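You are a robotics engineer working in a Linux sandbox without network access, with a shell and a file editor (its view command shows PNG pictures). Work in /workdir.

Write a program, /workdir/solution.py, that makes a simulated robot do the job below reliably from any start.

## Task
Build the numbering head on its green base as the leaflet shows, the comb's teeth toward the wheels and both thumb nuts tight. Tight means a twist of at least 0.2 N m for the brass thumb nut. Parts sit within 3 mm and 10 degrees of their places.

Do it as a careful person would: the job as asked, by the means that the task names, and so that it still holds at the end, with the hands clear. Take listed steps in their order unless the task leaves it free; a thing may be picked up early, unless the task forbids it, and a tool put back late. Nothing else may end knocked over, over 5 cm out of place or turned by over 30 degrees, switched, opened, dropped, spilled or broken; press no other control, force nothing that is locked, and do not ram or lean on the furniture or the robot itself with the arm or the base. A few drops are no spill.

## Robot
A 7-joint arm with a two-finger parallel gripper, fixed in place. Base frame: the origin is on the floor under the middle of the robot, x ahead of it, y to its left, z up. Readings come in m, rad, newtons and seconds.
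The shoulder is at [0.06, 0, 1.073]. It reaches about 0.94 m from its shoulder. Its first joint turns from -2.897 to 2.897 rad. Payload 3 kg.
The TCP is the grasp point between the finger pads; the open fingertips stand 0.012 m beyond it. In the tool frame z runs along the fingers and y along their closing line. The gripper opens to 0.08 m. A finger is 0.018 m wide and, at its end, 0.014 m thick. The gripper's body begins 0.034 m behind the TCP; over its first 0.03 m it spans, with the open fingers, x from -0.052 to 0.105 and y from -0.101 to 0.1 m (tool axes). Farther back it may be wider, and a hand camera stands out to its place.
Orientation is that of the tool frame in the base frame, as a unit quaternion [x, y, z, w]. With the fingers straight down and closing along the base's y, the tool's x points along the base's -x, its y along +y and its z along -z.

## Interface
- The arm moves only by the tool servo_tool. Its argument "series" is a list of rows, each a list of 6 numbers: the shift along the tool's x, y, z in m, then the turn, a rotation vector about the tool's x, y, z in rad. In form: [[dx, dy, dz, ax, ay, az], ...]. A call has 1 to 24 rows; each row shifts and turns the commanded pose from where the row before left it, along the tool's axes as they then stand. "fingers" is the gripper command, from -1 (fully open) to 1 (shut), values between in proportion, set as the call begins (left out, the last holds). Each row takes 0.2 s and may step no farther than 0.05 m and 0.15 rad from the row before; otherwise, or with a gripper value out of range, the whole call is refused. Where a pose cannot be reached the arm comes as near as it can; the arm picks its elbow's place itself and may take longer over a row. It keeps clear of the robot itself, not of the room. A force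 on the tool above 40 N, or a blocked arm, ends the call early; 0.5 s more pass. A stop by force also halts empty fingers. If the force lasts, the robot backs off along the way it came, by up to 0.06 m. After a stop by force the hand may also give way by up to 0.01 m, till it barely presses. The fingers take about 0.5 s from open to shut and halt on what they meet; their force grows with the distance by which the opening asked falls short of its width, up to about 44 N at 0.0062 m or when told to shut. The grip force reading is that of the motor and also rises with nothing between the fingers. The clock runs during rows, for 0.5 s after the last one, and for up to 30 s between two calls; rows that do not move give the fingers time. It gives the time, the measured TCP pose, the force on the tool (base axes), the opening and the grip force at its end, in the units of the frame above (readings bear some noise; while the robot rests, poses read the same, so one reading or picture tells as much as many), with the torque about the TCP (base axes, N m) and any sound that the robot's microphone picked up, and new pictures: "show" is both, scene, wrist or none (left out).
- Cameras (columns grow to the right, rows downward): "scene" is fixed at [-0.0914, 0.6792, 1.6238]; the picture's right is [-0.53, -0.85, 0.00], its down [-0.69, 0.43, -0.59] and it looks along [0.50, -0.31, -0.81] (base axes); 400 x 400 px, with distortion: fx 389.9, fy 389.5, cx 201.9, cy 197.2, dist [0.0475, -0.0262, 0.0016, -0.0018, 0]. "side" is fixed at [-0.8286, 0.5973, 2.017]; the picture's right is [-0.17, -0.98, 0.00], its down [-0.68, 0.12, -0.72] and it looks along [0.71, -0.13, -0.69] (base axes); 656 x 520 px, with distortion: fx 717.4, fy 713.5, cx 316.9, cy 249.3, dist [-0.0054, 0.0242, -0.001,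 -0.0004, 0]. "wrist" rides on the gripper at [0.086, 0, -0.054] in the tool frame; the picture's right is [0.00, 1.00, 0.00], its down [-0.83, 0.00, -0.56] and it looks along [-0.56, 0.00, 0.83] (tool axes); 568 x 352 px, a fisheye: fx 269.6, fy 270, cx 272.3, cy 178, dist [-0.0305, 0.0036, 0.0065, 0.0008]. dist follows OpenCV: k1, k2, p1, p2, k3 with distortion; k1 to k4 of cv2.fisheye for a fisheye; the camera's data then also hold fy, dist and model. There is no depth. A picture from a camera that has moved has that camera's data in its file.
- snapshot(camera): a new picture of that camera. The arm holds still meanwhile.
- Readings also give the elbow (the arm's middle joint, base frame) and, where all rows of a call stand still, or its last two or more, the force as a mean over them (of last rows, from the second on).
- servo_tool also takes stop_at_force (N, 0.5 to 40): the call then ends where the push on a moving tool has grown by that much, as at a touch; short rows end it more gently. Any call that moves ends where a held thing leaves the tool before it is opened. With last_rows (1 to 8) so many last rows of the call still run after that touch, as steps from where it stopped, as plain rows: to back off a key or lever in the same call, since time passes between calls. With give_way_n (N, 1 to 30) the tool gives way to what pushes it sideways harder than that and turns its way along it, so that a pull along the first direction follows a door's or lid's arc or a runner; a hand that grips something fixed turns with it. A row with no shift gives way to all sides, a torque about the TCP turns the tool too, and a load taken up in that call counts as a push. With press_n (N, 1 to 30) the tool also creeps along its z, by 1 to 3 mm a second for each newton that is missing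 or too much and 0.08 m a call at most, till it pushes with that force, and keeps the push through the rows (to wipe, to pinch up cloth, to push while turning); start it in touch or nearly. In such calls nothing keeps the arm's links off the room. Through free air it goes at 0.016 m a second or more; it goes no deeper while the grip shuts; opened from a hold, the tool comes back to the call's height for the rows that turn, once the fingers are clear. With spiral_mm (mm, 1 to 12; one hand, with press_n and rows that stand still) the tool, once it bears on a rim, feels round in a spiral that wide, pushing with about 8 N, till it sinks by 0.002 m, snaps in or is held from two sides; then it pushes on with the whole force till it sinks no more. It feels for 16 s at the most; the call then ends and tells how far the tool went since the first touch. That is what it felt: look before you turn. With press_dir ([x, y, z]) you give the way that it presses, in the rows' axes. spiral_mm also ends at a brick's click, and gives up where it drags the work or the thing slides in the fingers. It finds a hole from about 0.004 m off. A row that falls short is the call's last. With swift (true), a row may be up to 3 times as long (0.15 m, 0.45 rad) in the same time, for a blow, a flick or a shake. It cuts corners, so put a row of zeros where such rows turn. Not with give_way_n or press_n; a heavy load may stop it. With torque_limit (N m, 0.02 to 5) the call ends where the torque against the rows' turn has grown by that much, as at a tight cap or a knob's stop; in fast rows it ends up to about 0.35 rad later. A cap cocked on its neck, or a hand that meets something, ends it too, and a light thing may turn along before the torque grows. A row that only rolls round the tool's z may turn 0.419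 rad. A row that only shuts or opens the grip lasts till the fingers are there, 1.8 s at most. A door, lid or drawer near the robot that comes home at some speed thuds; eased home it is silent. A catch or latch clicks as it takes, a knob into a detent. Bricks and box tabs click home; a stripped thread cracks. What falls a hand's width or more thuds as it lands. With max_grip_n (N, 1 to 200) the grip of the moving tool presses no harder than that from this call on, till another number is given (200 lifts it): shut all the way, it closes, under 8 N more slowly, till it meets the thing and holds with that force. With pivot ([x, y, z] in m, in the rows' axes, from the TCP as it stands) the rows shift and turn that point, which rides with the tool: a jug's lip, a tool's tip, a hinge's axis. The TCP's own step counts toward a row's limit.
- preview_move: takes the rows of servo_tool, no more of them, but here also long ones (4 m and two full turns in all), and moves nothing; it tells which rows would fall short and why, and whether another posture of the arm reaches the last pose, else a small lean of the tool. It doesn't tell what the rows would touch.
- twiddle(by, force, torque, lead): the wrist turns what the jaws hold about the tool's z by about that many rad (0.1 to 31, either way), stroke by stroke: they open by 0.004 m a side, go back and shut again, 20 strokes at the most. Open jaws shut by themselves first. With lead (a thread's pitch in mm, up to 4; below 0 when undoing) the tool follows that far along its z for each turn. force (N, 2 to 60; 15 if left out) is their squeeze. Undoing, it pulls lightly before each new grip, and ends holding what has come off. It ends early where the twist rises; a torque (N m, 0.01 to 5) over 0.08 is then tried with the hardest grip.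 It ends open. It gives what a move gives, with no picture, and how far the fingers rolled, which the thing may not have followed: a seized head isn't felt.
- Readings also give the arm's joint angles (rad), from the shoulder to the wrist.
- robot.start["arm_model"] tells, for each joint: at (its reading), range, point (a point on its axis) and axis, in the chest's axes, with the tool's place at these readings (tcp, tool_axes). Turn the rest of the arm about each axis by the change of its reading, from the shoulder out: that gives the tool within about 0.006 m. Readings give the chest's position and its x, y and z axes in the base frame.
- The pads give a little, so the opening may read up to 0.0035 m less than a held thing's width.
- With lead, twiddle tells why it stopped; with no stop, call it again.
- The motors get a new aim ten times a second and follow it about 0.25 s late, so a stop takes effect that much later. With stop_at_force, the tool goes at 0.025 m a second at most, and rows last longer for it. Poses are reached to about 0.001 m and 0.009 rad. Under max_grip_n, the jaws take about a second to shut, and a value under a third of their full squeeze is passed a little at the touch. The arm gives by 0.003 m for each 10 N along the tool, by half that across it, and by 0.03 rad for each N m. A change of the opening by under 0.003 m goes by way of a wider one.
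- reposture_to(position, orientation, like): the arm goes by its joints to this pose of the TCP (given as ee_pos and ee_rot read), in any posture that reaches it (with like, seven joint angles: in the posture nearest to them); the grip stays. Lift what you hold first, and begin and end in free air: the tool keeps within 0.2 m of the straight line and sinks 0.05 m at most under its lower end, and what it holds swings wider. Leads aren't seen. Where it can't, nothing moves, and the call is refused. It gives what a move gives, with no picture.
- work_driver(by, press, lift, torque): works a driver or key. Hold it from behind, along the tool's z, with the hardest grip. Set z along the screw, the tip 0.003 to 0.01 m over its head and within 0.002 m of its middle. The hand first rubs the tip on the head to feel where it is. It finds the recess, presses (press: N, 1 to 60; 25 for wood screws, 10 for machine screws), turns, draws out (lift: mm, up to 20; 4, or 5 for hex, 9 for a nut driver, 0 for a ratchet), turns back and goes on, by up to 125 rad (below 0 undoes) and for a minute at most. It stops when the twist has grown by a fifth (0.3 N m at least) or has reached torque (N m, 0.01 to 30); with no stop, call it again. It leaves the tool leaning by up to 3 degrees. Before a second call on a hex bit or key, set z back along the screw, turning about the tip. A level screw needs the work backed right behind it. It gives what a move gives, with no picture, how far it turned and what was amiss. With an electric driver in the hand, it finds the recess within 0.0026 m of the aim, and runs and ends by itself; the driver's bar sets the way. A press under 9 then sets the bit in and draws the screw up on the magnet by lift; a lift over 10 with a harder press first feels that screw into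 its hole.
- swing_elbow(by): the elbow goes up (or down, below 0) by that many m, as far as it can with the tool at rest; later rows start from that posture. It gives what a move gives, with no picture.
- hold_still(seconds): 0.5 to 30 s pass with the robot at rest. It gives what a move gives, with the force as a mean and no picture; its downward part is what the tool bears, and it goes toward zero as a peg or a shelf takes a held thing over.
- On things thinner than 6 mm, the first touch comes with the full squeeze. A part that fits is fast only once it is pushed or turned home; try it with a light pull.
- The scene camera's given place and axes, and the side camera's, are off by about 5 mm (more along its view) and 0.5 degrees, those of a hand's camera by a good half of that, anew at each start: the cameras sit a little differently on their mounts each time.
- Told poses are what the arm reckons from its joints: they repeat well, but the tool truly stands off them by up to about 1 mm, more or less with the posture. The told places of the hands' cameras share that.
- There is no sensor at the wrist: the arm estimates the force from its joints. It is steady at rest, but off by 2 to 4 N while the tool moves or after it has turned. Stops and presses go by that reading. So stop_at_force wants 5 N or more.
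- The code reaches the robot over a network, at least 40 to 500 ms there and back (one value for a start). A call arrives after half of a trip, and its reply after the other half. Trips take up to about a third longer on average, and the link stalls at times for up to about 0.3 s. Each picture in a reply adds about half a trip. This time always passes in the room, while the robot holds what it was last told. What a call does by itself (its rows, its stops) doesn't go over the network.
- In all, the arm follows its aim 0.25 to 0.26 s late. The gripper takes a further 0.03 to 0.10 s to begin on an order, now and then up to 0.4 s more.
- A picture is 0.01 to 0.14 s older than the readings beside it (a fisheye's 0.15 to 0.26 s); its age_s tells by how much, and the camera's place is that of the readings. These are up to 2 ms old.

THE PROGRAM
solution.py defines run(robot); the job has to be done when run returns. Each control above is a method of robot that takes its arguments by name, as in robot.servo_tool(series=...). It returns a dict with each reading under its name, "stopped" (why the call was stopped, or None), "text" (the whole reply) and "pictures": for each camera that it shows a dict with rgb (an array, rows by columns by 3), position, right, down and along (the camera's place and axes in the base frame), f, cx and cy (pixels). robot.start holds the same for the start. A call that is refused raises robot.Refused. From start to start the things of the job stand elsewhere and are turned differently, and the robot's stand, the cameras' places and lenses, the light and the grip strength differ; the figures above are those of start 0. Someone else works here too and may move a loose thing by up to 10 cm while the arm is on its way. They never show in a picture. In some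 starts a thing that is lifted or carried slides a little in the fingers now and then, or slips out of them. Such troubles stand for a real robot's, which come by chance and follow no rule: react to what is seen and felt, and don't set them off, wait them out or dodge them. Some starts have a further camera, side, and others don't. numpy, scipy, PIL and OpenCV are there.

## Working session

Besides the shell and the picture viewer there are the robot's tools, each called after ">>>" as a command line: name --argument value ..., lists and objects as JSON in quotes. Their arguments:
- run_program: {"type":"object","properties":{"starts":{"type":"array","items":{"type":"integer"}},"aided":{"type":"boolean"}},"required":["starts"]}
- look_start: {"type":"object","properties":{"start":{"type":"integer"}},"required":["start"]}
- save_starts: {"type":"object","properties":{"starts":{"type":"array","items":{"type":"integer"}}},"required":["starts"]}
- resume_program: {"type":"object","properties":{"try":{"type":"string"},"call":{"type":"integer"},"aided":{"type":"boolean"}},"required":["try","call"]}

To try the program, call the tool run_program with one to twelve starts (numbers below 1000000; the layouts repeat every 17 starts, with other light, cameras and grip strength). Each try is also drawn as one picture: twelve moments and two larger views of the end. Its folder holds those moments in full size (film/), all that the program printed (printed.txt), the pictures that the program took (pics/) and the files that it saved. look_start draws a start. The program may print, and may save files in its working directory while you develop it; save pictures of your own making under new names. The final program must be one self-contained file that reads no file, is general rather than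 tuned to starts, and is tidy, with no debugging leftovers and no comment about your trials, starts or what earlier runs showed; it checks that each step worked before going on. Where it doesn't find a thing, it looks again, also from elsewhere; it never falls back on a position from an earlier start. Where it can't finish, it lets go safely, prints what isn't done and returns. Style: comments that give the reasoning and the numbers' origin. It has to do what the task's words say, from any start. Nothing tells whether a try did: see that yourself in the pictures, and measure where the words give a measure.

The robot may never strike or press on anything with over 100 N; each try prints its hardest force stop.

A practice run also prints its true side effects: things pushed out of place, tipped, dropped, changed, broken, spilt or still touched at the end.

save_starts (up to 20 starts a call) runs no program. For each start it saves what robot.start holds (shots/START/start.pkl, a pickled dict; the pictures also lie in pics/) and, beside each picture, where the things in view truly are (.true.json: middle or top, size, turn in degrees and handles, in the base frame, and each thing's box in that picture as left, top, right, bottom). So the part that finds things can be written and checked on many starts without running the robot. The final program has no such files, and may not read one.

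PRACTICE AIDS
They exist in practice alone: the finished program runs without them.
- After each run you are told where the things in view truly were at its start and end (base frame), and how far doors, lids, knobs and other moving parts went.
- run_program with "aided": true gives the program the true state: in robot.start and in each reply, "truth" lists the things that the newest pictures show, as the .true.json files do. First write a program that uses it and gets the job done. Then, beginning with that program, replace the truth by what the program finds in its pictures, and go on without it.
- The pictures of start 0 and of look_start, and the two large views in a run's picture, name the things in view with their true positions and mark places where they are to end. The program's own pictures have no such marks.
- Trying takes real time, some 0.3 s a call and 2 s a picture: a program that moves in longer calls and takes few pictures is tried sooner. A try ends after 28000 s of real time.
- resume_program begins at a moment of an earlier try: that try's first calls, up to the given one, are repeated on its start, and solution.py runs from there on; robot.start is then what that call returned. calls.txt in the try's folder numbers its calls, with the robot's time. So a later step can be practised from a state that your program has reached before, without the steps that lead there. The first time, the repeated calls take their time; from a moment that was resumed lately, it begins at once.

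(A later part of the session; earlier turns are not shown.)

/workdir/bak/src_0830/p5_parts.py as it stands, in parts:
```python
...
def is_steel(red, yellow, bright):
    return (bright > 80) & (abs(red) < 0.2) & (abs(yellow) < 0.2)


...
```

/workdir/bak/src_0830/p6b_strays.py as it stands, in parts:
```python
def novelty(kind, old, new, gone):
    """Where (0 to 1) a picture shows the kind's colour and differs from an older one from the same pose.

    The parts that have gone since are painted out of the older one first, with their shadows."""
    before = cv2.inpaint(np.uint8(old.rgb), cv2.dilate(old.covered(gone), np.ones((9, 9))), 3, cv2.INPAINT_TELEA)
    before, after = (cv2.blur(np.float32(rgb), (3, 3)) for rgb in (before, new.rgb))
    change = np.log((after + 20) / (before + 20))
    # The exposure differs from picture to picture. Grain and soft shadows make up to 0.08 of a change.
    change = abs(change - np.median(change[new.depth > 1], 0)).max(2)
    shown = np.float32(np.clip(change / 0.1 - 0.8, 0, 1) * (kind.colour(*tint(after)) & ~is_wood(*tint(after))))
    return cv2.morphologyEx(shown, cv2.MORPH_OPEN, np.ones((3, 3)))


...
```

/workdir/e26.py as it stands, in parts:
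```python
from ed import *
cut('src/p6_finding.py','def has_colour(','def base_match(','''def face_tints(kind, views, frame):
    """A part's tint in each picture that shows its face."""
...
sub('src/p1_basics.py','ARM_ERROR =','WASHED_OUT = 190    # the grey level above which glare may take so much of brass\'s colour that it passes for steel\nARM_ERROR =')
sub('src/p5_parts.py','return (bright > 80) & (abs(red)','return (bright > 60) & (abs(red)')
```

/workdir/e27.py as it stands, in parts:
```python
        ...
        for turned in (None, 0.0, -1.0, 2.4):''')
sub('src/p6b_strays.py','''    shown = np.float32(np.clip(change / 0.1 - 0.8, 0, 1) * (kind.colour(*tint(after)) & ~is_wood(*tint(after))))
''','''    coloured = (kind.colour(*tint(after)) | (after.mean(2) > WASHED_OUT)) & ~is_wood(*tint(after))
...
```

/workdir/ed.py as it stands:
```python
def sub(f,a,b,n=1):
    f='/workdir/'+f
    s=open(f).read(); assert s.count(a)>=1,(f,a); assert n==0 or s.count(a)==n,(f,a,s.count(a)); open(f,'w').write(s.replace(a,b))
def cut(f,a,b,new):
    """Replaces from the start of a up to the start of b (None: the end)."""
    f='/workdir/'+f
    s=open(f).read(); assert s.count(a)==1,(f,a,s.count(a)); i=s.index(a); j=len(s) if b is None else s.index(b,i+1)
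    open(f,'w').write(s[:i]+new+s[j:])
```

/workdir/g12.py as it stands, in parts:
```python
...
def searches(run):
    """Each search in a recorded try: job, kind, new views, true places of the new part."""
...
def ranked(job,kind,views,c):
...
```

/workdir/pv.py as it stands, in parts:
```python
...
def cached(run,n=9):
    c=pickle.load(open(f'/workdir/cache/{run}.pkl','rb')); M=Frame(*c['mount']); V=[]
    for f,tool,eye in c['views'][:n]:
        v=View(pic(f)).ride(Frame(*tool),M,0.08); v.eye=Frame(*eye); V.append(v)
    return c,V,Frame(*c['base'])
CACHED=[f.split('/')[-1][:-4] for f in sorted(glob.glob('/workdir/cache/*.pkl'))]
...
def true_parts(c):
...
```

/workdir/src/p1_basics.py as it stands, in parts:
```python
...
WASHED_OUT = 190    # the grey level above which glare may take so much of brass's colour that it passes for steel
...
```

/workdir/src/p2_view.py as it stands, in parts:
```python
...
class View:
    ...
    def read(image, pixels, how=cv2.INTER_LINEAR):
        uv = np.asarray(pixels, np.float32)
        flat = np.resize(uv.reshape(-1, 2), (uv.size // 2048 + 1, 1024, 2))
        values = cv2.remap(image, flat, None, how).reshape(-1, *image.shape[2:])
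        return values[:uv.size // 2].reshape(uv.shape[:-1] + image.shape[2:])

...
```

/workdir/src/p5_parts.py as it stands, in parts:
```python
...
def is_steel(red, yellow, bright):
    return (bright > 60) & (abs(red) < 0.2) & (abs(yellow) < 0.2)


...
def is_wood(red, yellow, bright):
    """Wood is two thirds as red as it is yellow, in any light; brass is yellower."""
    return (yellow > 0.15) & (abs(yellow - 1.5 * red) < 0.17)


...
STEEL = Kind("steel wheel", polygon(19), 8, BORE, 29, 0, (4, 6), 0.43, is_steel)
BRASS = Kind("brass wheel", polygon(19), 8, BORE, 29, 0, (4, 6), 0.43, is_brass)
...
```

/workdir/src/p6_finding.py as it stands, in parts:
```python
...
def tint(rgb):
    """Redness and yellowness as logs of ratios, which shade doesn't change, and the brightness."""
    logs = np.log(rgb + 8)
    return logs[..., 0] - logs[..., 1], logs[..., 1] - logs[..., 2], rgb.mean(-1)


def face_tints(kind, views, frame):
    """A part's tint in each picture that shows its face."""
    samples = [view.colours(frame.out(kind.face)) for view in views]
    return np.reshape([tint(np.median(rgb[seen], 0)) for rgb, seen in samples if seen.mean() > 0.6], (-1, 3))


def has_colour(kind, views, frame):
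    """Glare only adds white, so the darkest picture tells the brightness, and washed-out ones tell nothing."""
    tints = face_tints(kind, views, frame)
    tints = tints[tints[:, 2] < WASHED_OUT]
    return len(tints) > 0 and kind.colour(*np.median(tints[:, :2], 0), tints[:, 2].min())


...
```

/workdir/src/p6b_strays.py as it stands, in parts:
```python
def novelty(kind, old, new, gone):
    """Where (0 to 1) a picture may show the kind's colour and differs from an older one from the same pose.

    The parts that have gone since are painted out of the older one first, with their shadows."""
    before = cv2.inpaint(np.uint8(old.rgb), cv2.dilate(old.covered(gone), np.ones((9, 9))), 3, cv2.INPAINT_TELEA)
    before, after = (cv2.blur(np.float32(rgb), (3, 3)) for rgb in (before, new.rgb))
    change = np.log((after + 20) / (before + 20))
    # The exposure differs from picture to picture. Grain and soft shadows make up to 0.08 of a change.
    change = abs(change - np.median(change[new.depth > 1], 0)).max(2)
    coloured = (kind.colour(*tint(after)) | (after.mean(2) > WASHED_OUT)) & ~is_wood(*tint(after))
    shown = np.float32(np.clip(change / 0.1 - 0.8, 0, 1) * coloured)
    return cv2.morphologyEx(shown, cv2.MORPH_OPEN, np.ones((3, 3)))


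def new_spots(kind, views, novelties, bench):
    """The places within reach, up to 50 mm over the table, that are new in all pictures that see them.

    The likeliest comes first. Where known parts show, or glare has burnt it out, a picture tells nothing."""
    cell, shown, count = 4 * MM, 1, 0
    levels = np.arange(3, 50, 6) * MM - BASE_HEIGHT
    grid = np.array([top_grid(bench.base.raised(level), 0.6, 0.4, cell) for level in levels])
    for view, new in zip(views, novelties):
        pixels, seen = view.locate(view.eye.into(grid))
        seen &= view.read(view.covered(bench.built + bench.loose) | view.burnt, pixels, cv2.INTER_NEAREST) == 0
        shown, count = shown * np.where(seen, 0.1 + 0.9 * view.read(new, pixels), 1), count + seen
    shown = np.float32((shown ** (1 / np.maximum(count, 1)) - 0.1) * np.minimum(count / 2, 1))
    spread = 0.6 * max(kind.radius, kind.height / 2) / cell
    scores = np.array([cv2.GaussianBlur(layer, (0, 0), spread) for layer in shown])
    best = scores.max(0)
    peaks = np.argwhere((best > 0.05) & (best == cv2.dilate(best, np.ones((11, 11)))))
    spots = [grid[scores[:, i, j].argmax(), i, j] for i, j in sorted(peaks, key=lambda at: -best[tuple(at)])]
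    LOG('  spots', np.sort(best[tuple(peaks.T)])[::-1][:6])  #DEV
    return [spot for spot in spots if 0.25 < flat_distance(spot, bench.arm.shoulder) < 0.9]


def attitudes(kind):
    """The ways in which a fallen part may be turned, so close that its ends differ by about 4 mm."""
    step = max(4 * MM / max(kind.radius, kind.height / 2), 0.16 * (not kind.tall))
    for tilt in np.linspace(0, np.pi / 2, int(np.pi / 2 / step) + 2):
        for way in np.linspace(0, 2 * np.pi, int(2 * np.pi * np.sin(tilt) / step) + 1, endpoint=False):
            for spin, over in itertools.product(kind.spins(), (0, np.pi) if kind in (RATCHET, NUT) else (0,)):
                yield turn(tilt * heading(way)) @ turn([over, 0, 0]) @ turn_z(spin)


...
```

View /workdir/view/a.png

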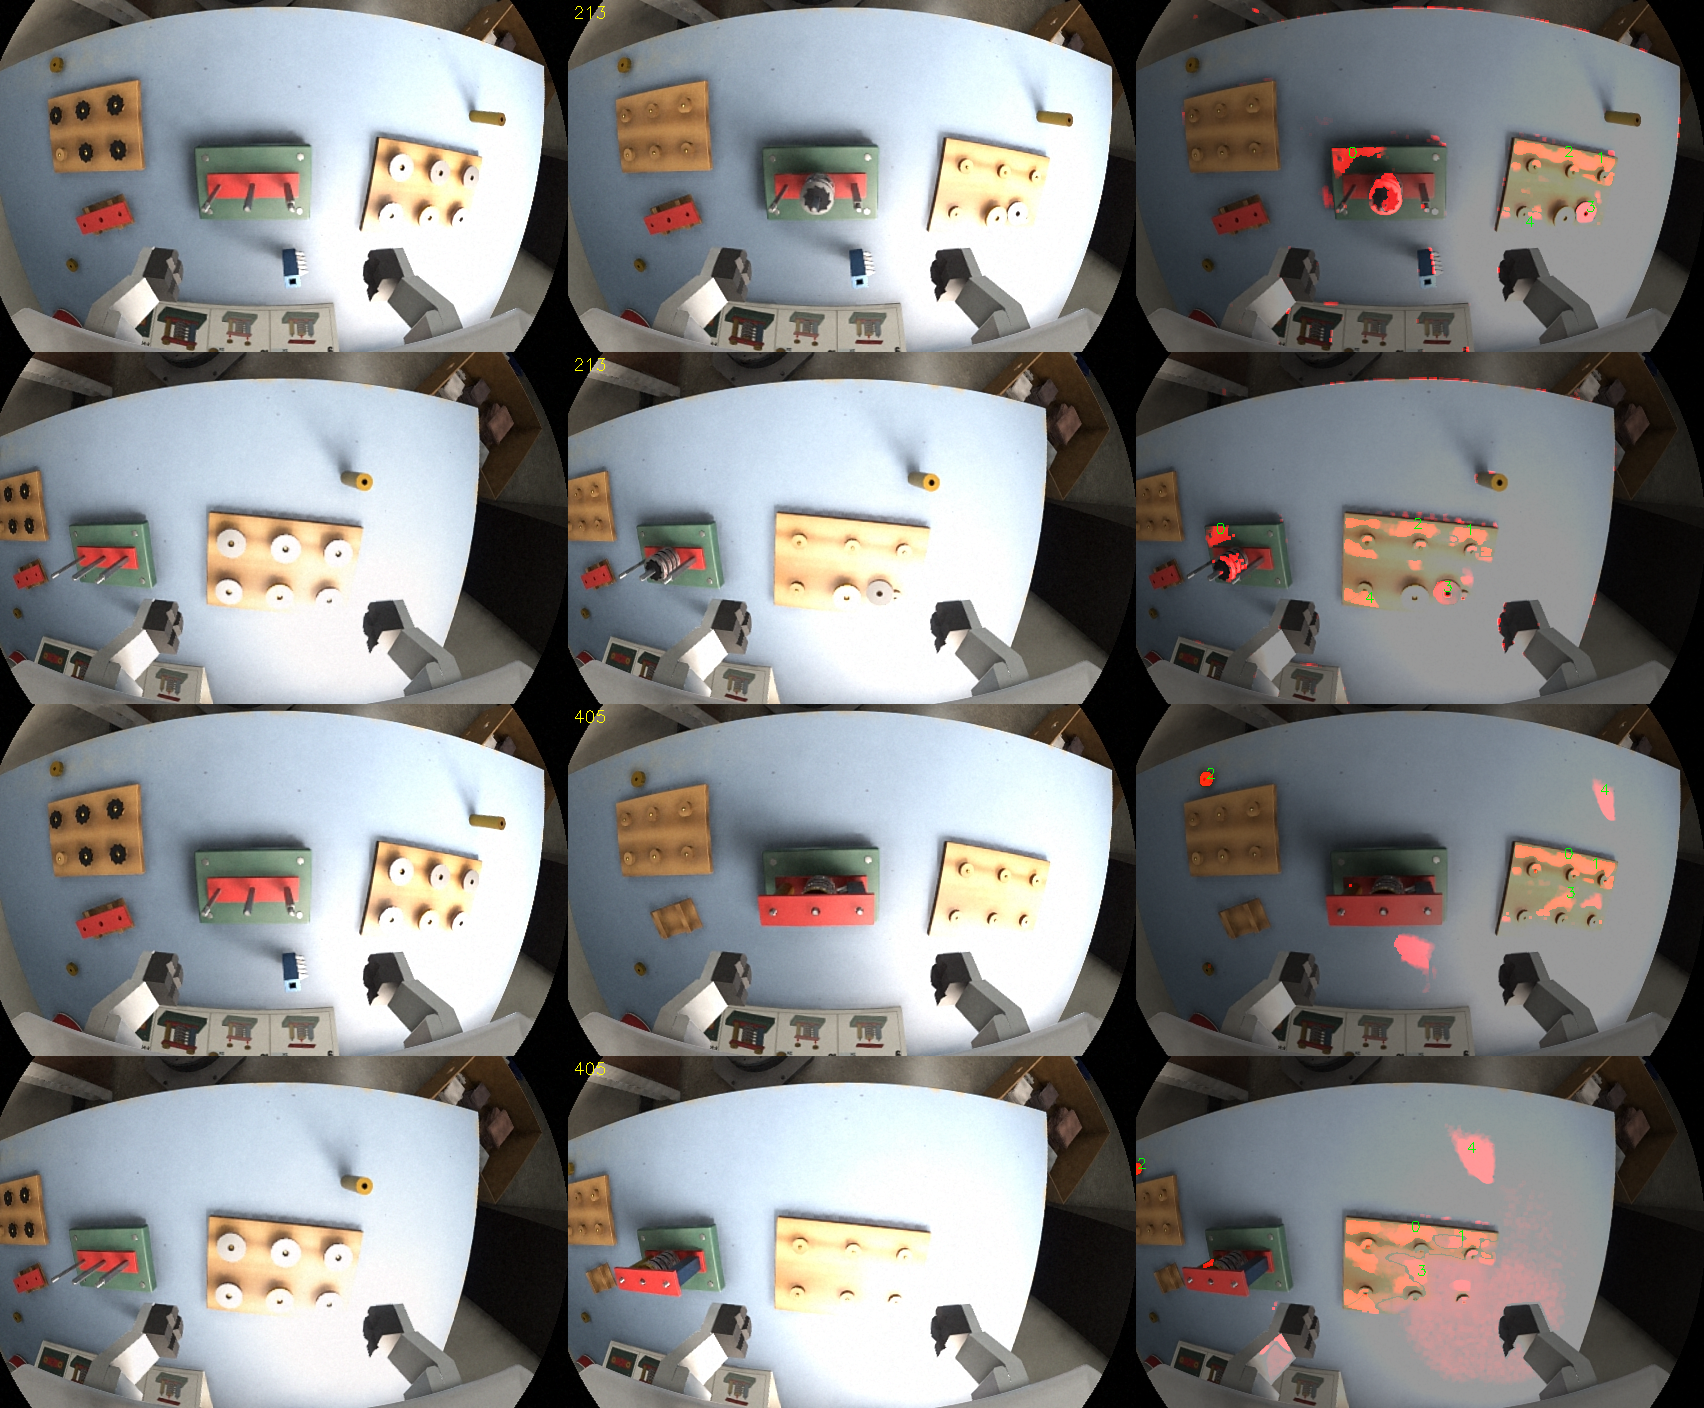

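```bash
cd /workdir; cat > g13.py <<'E'
from g12 import *
import lab,inspect
src=open('src/p6b_strays.py').read().split('def attitudes')[0]
A='(kind.colour(*tint(after)) | (after.mean(2) > WASHED_OUT))'
variants={'now':src,
 'nowash':src.replace(A,'kind.colour(*tint(after))'),
 'nowash,noburnt':src.replace(A,'kind.colour(*tint(after))').replace(' | view.burnt',''),
 'nowash80':src.replace(A,'kind.colour(*tint(after)) & ((after.mean(2)>80)|(kind is not STEEL))'),
 'old':src.replace(A,'kind.colour(*tint(after)) & ((after.mean(2)>80)|(kind is not STEEL))').replace(' | view.burnt',''),
}
import g12
print(list(variants))
for d in sorted(glob.glob('runs/0[23]*/log.pkl'))[int(sys.argv[1])::2]:
    run=d.split('/')[1]
    if run[:3] not in('026','028','030','035'): continue
    for call,job,kind,views,c in searches(run):
        out=[]
        for name,s in variants.items():
            exec(s,lab.__dict__); g12.novelty,g12.new_spots=lab.novelty,lab.new_spots
            N,S,r,sc=ranked(job,kind,views,c); out.append('%s %s'%(r,' '.join('%.2f'%x for x in sc[:3])))
        print(run[9:],call,kind.name[:5],' | '.join(o.ljust(17) for o in out),flush=True)
E
python3 g13.py 0 > o0.txt 2>&1 & python3 g13.py 1 > o1.txt 2>&1; wait; cat o0.txt o1.txt
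```

```text
['now', 'nowash', 'nowash,noburnt', 'nowash80', 'old']
172 67 steel 0 0.60 0.07 0.06  | 0 0.60 0.07 0.06  | 0 0.60 0.07 0.06  | 0 0.59            | 0 0.59           
172 275 thumb 1 0.90 0.69 0.55  | 0 0.69 0.27 0.12  | 0 0.69 0.27 0.12  | 0 0.69 0.27 0.12  | 0 0.69 0.27 0.12 
178 124 black 0 0.50 0.28 0.16  | 0 0.50 0.28 0.16  | 0 0.50 0.28 0.16  | 0 0.50 0.28 0.16  | 0 0.50 0.28 0.16 
182 41 black 0 0.54 0.09 0.06  | 0 0.54 0.09 0.06  | 0 0.54 0.09 0.06  | 0 0.54 0.09 0.06  | 0 0.54 0.09 0.06 
182 58 black 0 0.55 0.15 0.15  | 0 0.55 0.15 0.15  | 0 0.55 0.15 0.15  | 0 0.55 0.15 0.15  | 0 0.55 0.15 0.15 
182 75 black 0 0.51 0.08 0.07  | 0 0.51 0.08 0.07  | 0 0.51 0.08 0.07  | 0 0.51 0.08 0.07  | 0 0.51 0.08 0.07 
182 254 sleev None 0.25         | 0 0.14            | 0 0.14            | 0 0.14            | 0 0.14           
182 302 top p 0 0.30 0.19 0.10  | 0 0.30            | 0 0.30            | 0 0.30            | 0 0.30           
182 326 top p 0 0.30 0.18 0.09  | 0 0.30            | 0 0.30            | 0 0.30            | 0 0.30           
209 104 steel 0 0.81 0.28 0.22  | 0 0.81 0.19 0.07  | 0 0.81 0.19 0.07  | 0 0.74 0.07 0.06  | 0 0.74 0.07 0.06 
['now', 'nowash', 'nowash,noburnt', 'nowash80', 'old']
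180 178 comb 0 0.59 0.09       | 0 0.59 0.09       | 0 0.59 0.09       | 0 0.59 0.09       | 0 0.59 0.09      
177 126 steel 0 0.66 0.25 0.25  | 0 0.66 0.25 0.25  | 0 0.66 0.25 0.25  | 0 0.61 0.25 0.25  | 0 0.61 0.25 0.25 
177 164 black 1 0.71 0.60 0.27  | 1 0.71 0.60 0.27  | 1 0.71 0.60 0.27  | 1 0.71 0.60 0.27  | 1 0.71 0.60 0.27 
183 48 steel 0 0.65 0.33 0.15  | 0 0.65 0.33 0.15  | 0 0.65 0.33 0.15  | 0 0.60 0.33 0.11  | 0 0.60 0.33 0.11 
183 68 steel 0 0.63 0.24 0.21  | 0 0.63 0.24 0.21  | 0 0.63 0.24 0.21  | 0 0.58 0.17 0.16  | 0 0.58 0.17 0.16 
188 36 black 0 0.22            | 0 0.22            | 0 0.22            | 0 0.22            | 0 0.22           
1006 67 steel 0 0.71 0.12 0.07  | 0 0.71 0.12 0.07  | 0 0.71 0.12 0.07  | 0 0.69 0.12 0.06  | 0 0.69 0.12 0.06 
1006 213 steel 3 0.55 0.53 0.50  | 1 0.55 0.47 0.10  | 1 0.55 0.49 0.08  | 0 0.46 0.12 0.10  | 0 0.49 0.12 0.10 
1006 249 steel 3 0.56 0.54 0.53  | 1 0.54 0.48 0.14  | 1 0.54 0.53 0.14  | 0 0.48 0.18 0.12  | 0 0.52 0.18 0.12 
1006 318 comb 0 0.63 0.36 0.35  | 0 0.63 0.36 0.35  | 0 0.65 0.43 0.36  | 0 0.63 0.36 0.35  | 0 0.65 0.43 0.36 
1006 405 thumb 2 0.71 0.70 0.69  | 0 0.69 0.57 0.45  | 0 0.69 0.57 0.45  | 0 0.69 0.57 0.45  | 0 0.69 0.57 0.45 
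```

```bash
cd /workdir; cat > e30.py <<'E'
from ed import *
sub('src/p6b_strays.py','''    coloured = (kind.colour(*tint(after)) | (after.mean(2) > WASHED_OUT)) & ~is_wood(*tint(after))
    shown = np.float32(np.clip(change / 0.1 - 0.8, 0, 1) * coloured)
''','''    shown = np.float32(np.clip(change / 0.1 - 0.8, 0, 1) * (kind.colour(*tint(after)) & ~is_wood(*tint(after))))
''')
sub('src/p6b_strays.py','''a picture may show the kind's colour''','''a picture shows the kind's colour''')
sub('src/p5_parts.py','return (bright > 60) & (abs(red)','return (bright > 80) & (abs(red)')
sub('src/p6_finding.py','''Glare only adds white, so the darkest picture tells the brightness, and washed-out ones tell nothing.''','''Washed-out pictures tell nothing. The sheen depends on the side, so one with the right brightness will do.''')
sub('src/p6_finding.py','''kind.colour(*np.median(tints[:, :2], 0), tints[:, 2].min())''','''np.any(kind.colour(*np.median(tints[:, :2], 0), tints[:, 2]))''')
E
python3 e30.py; cat > g14.py <<'E'
from pv import *
# every true part passes its own colour test or is washed out; no wheel passes as the other metal
n=bad=washed=0
for run in CACHED:
    c,V,B=cached(run,4); V=V[1:4]
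    for p in true_parts(c):
        t=face_tints(p.kind,V,p.frame); n+=1
        if len(t) and t[:,2].min()>=WASHED_OUT: washed+=1; continue
        other={STEEL:BRASS,BRASS:STEEL}.get(p.kind)
        if not has_colour(p.kind,V,p.frame) or (other and has_colour(other,V,p.frame)): bad+=1; print(run,p.kind.name,t)
print(n,bad,washed)
E
python3 g14.py; python3 build.py final; python3 lint.py; cp solution.py bak/solution_final_b.py; cp -r src bak/src_1030; grep -n -i -E "DEV|truth|LOG\(|open\(" solution.py
```

```text
512 0 8
1839 lines
unused local distance_to_box origin
unused local distance_to_box rays
unused local solve points
unused local support shape
unused local is_black red
unused local is_black yellow
unused local is_brass bright
unused local is_wood bright
unused local is_blue bright
unused local is_red yellow
unused local is_red bright
unused local face_tints kind
unused local face_tints frame
unused local base_match score
unused local new_spots spread
unused local find_fallen half
unused local note_rests yaw
unused local obstacles without
unused local approaches lean_at_goal
unused local open_ways length
unused local follow_base others
unused local follow_base hiding
unused local lambda i
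unused local look_round out
unused local overview ahead
unused local overview pitch
unused local overview table
unused local search gone
unused local rearrange tilt
unused local pick kind
unused local free_spot away_from
unused local start_nut axis
unused local start_nut start
unused local find_on_post rises
unused globals {'run'}
unused methods []
unused attrs set()
634:    logs = np.log(rgb + 8)
794:    change = np.log((after + 20) / (before + 20))
```

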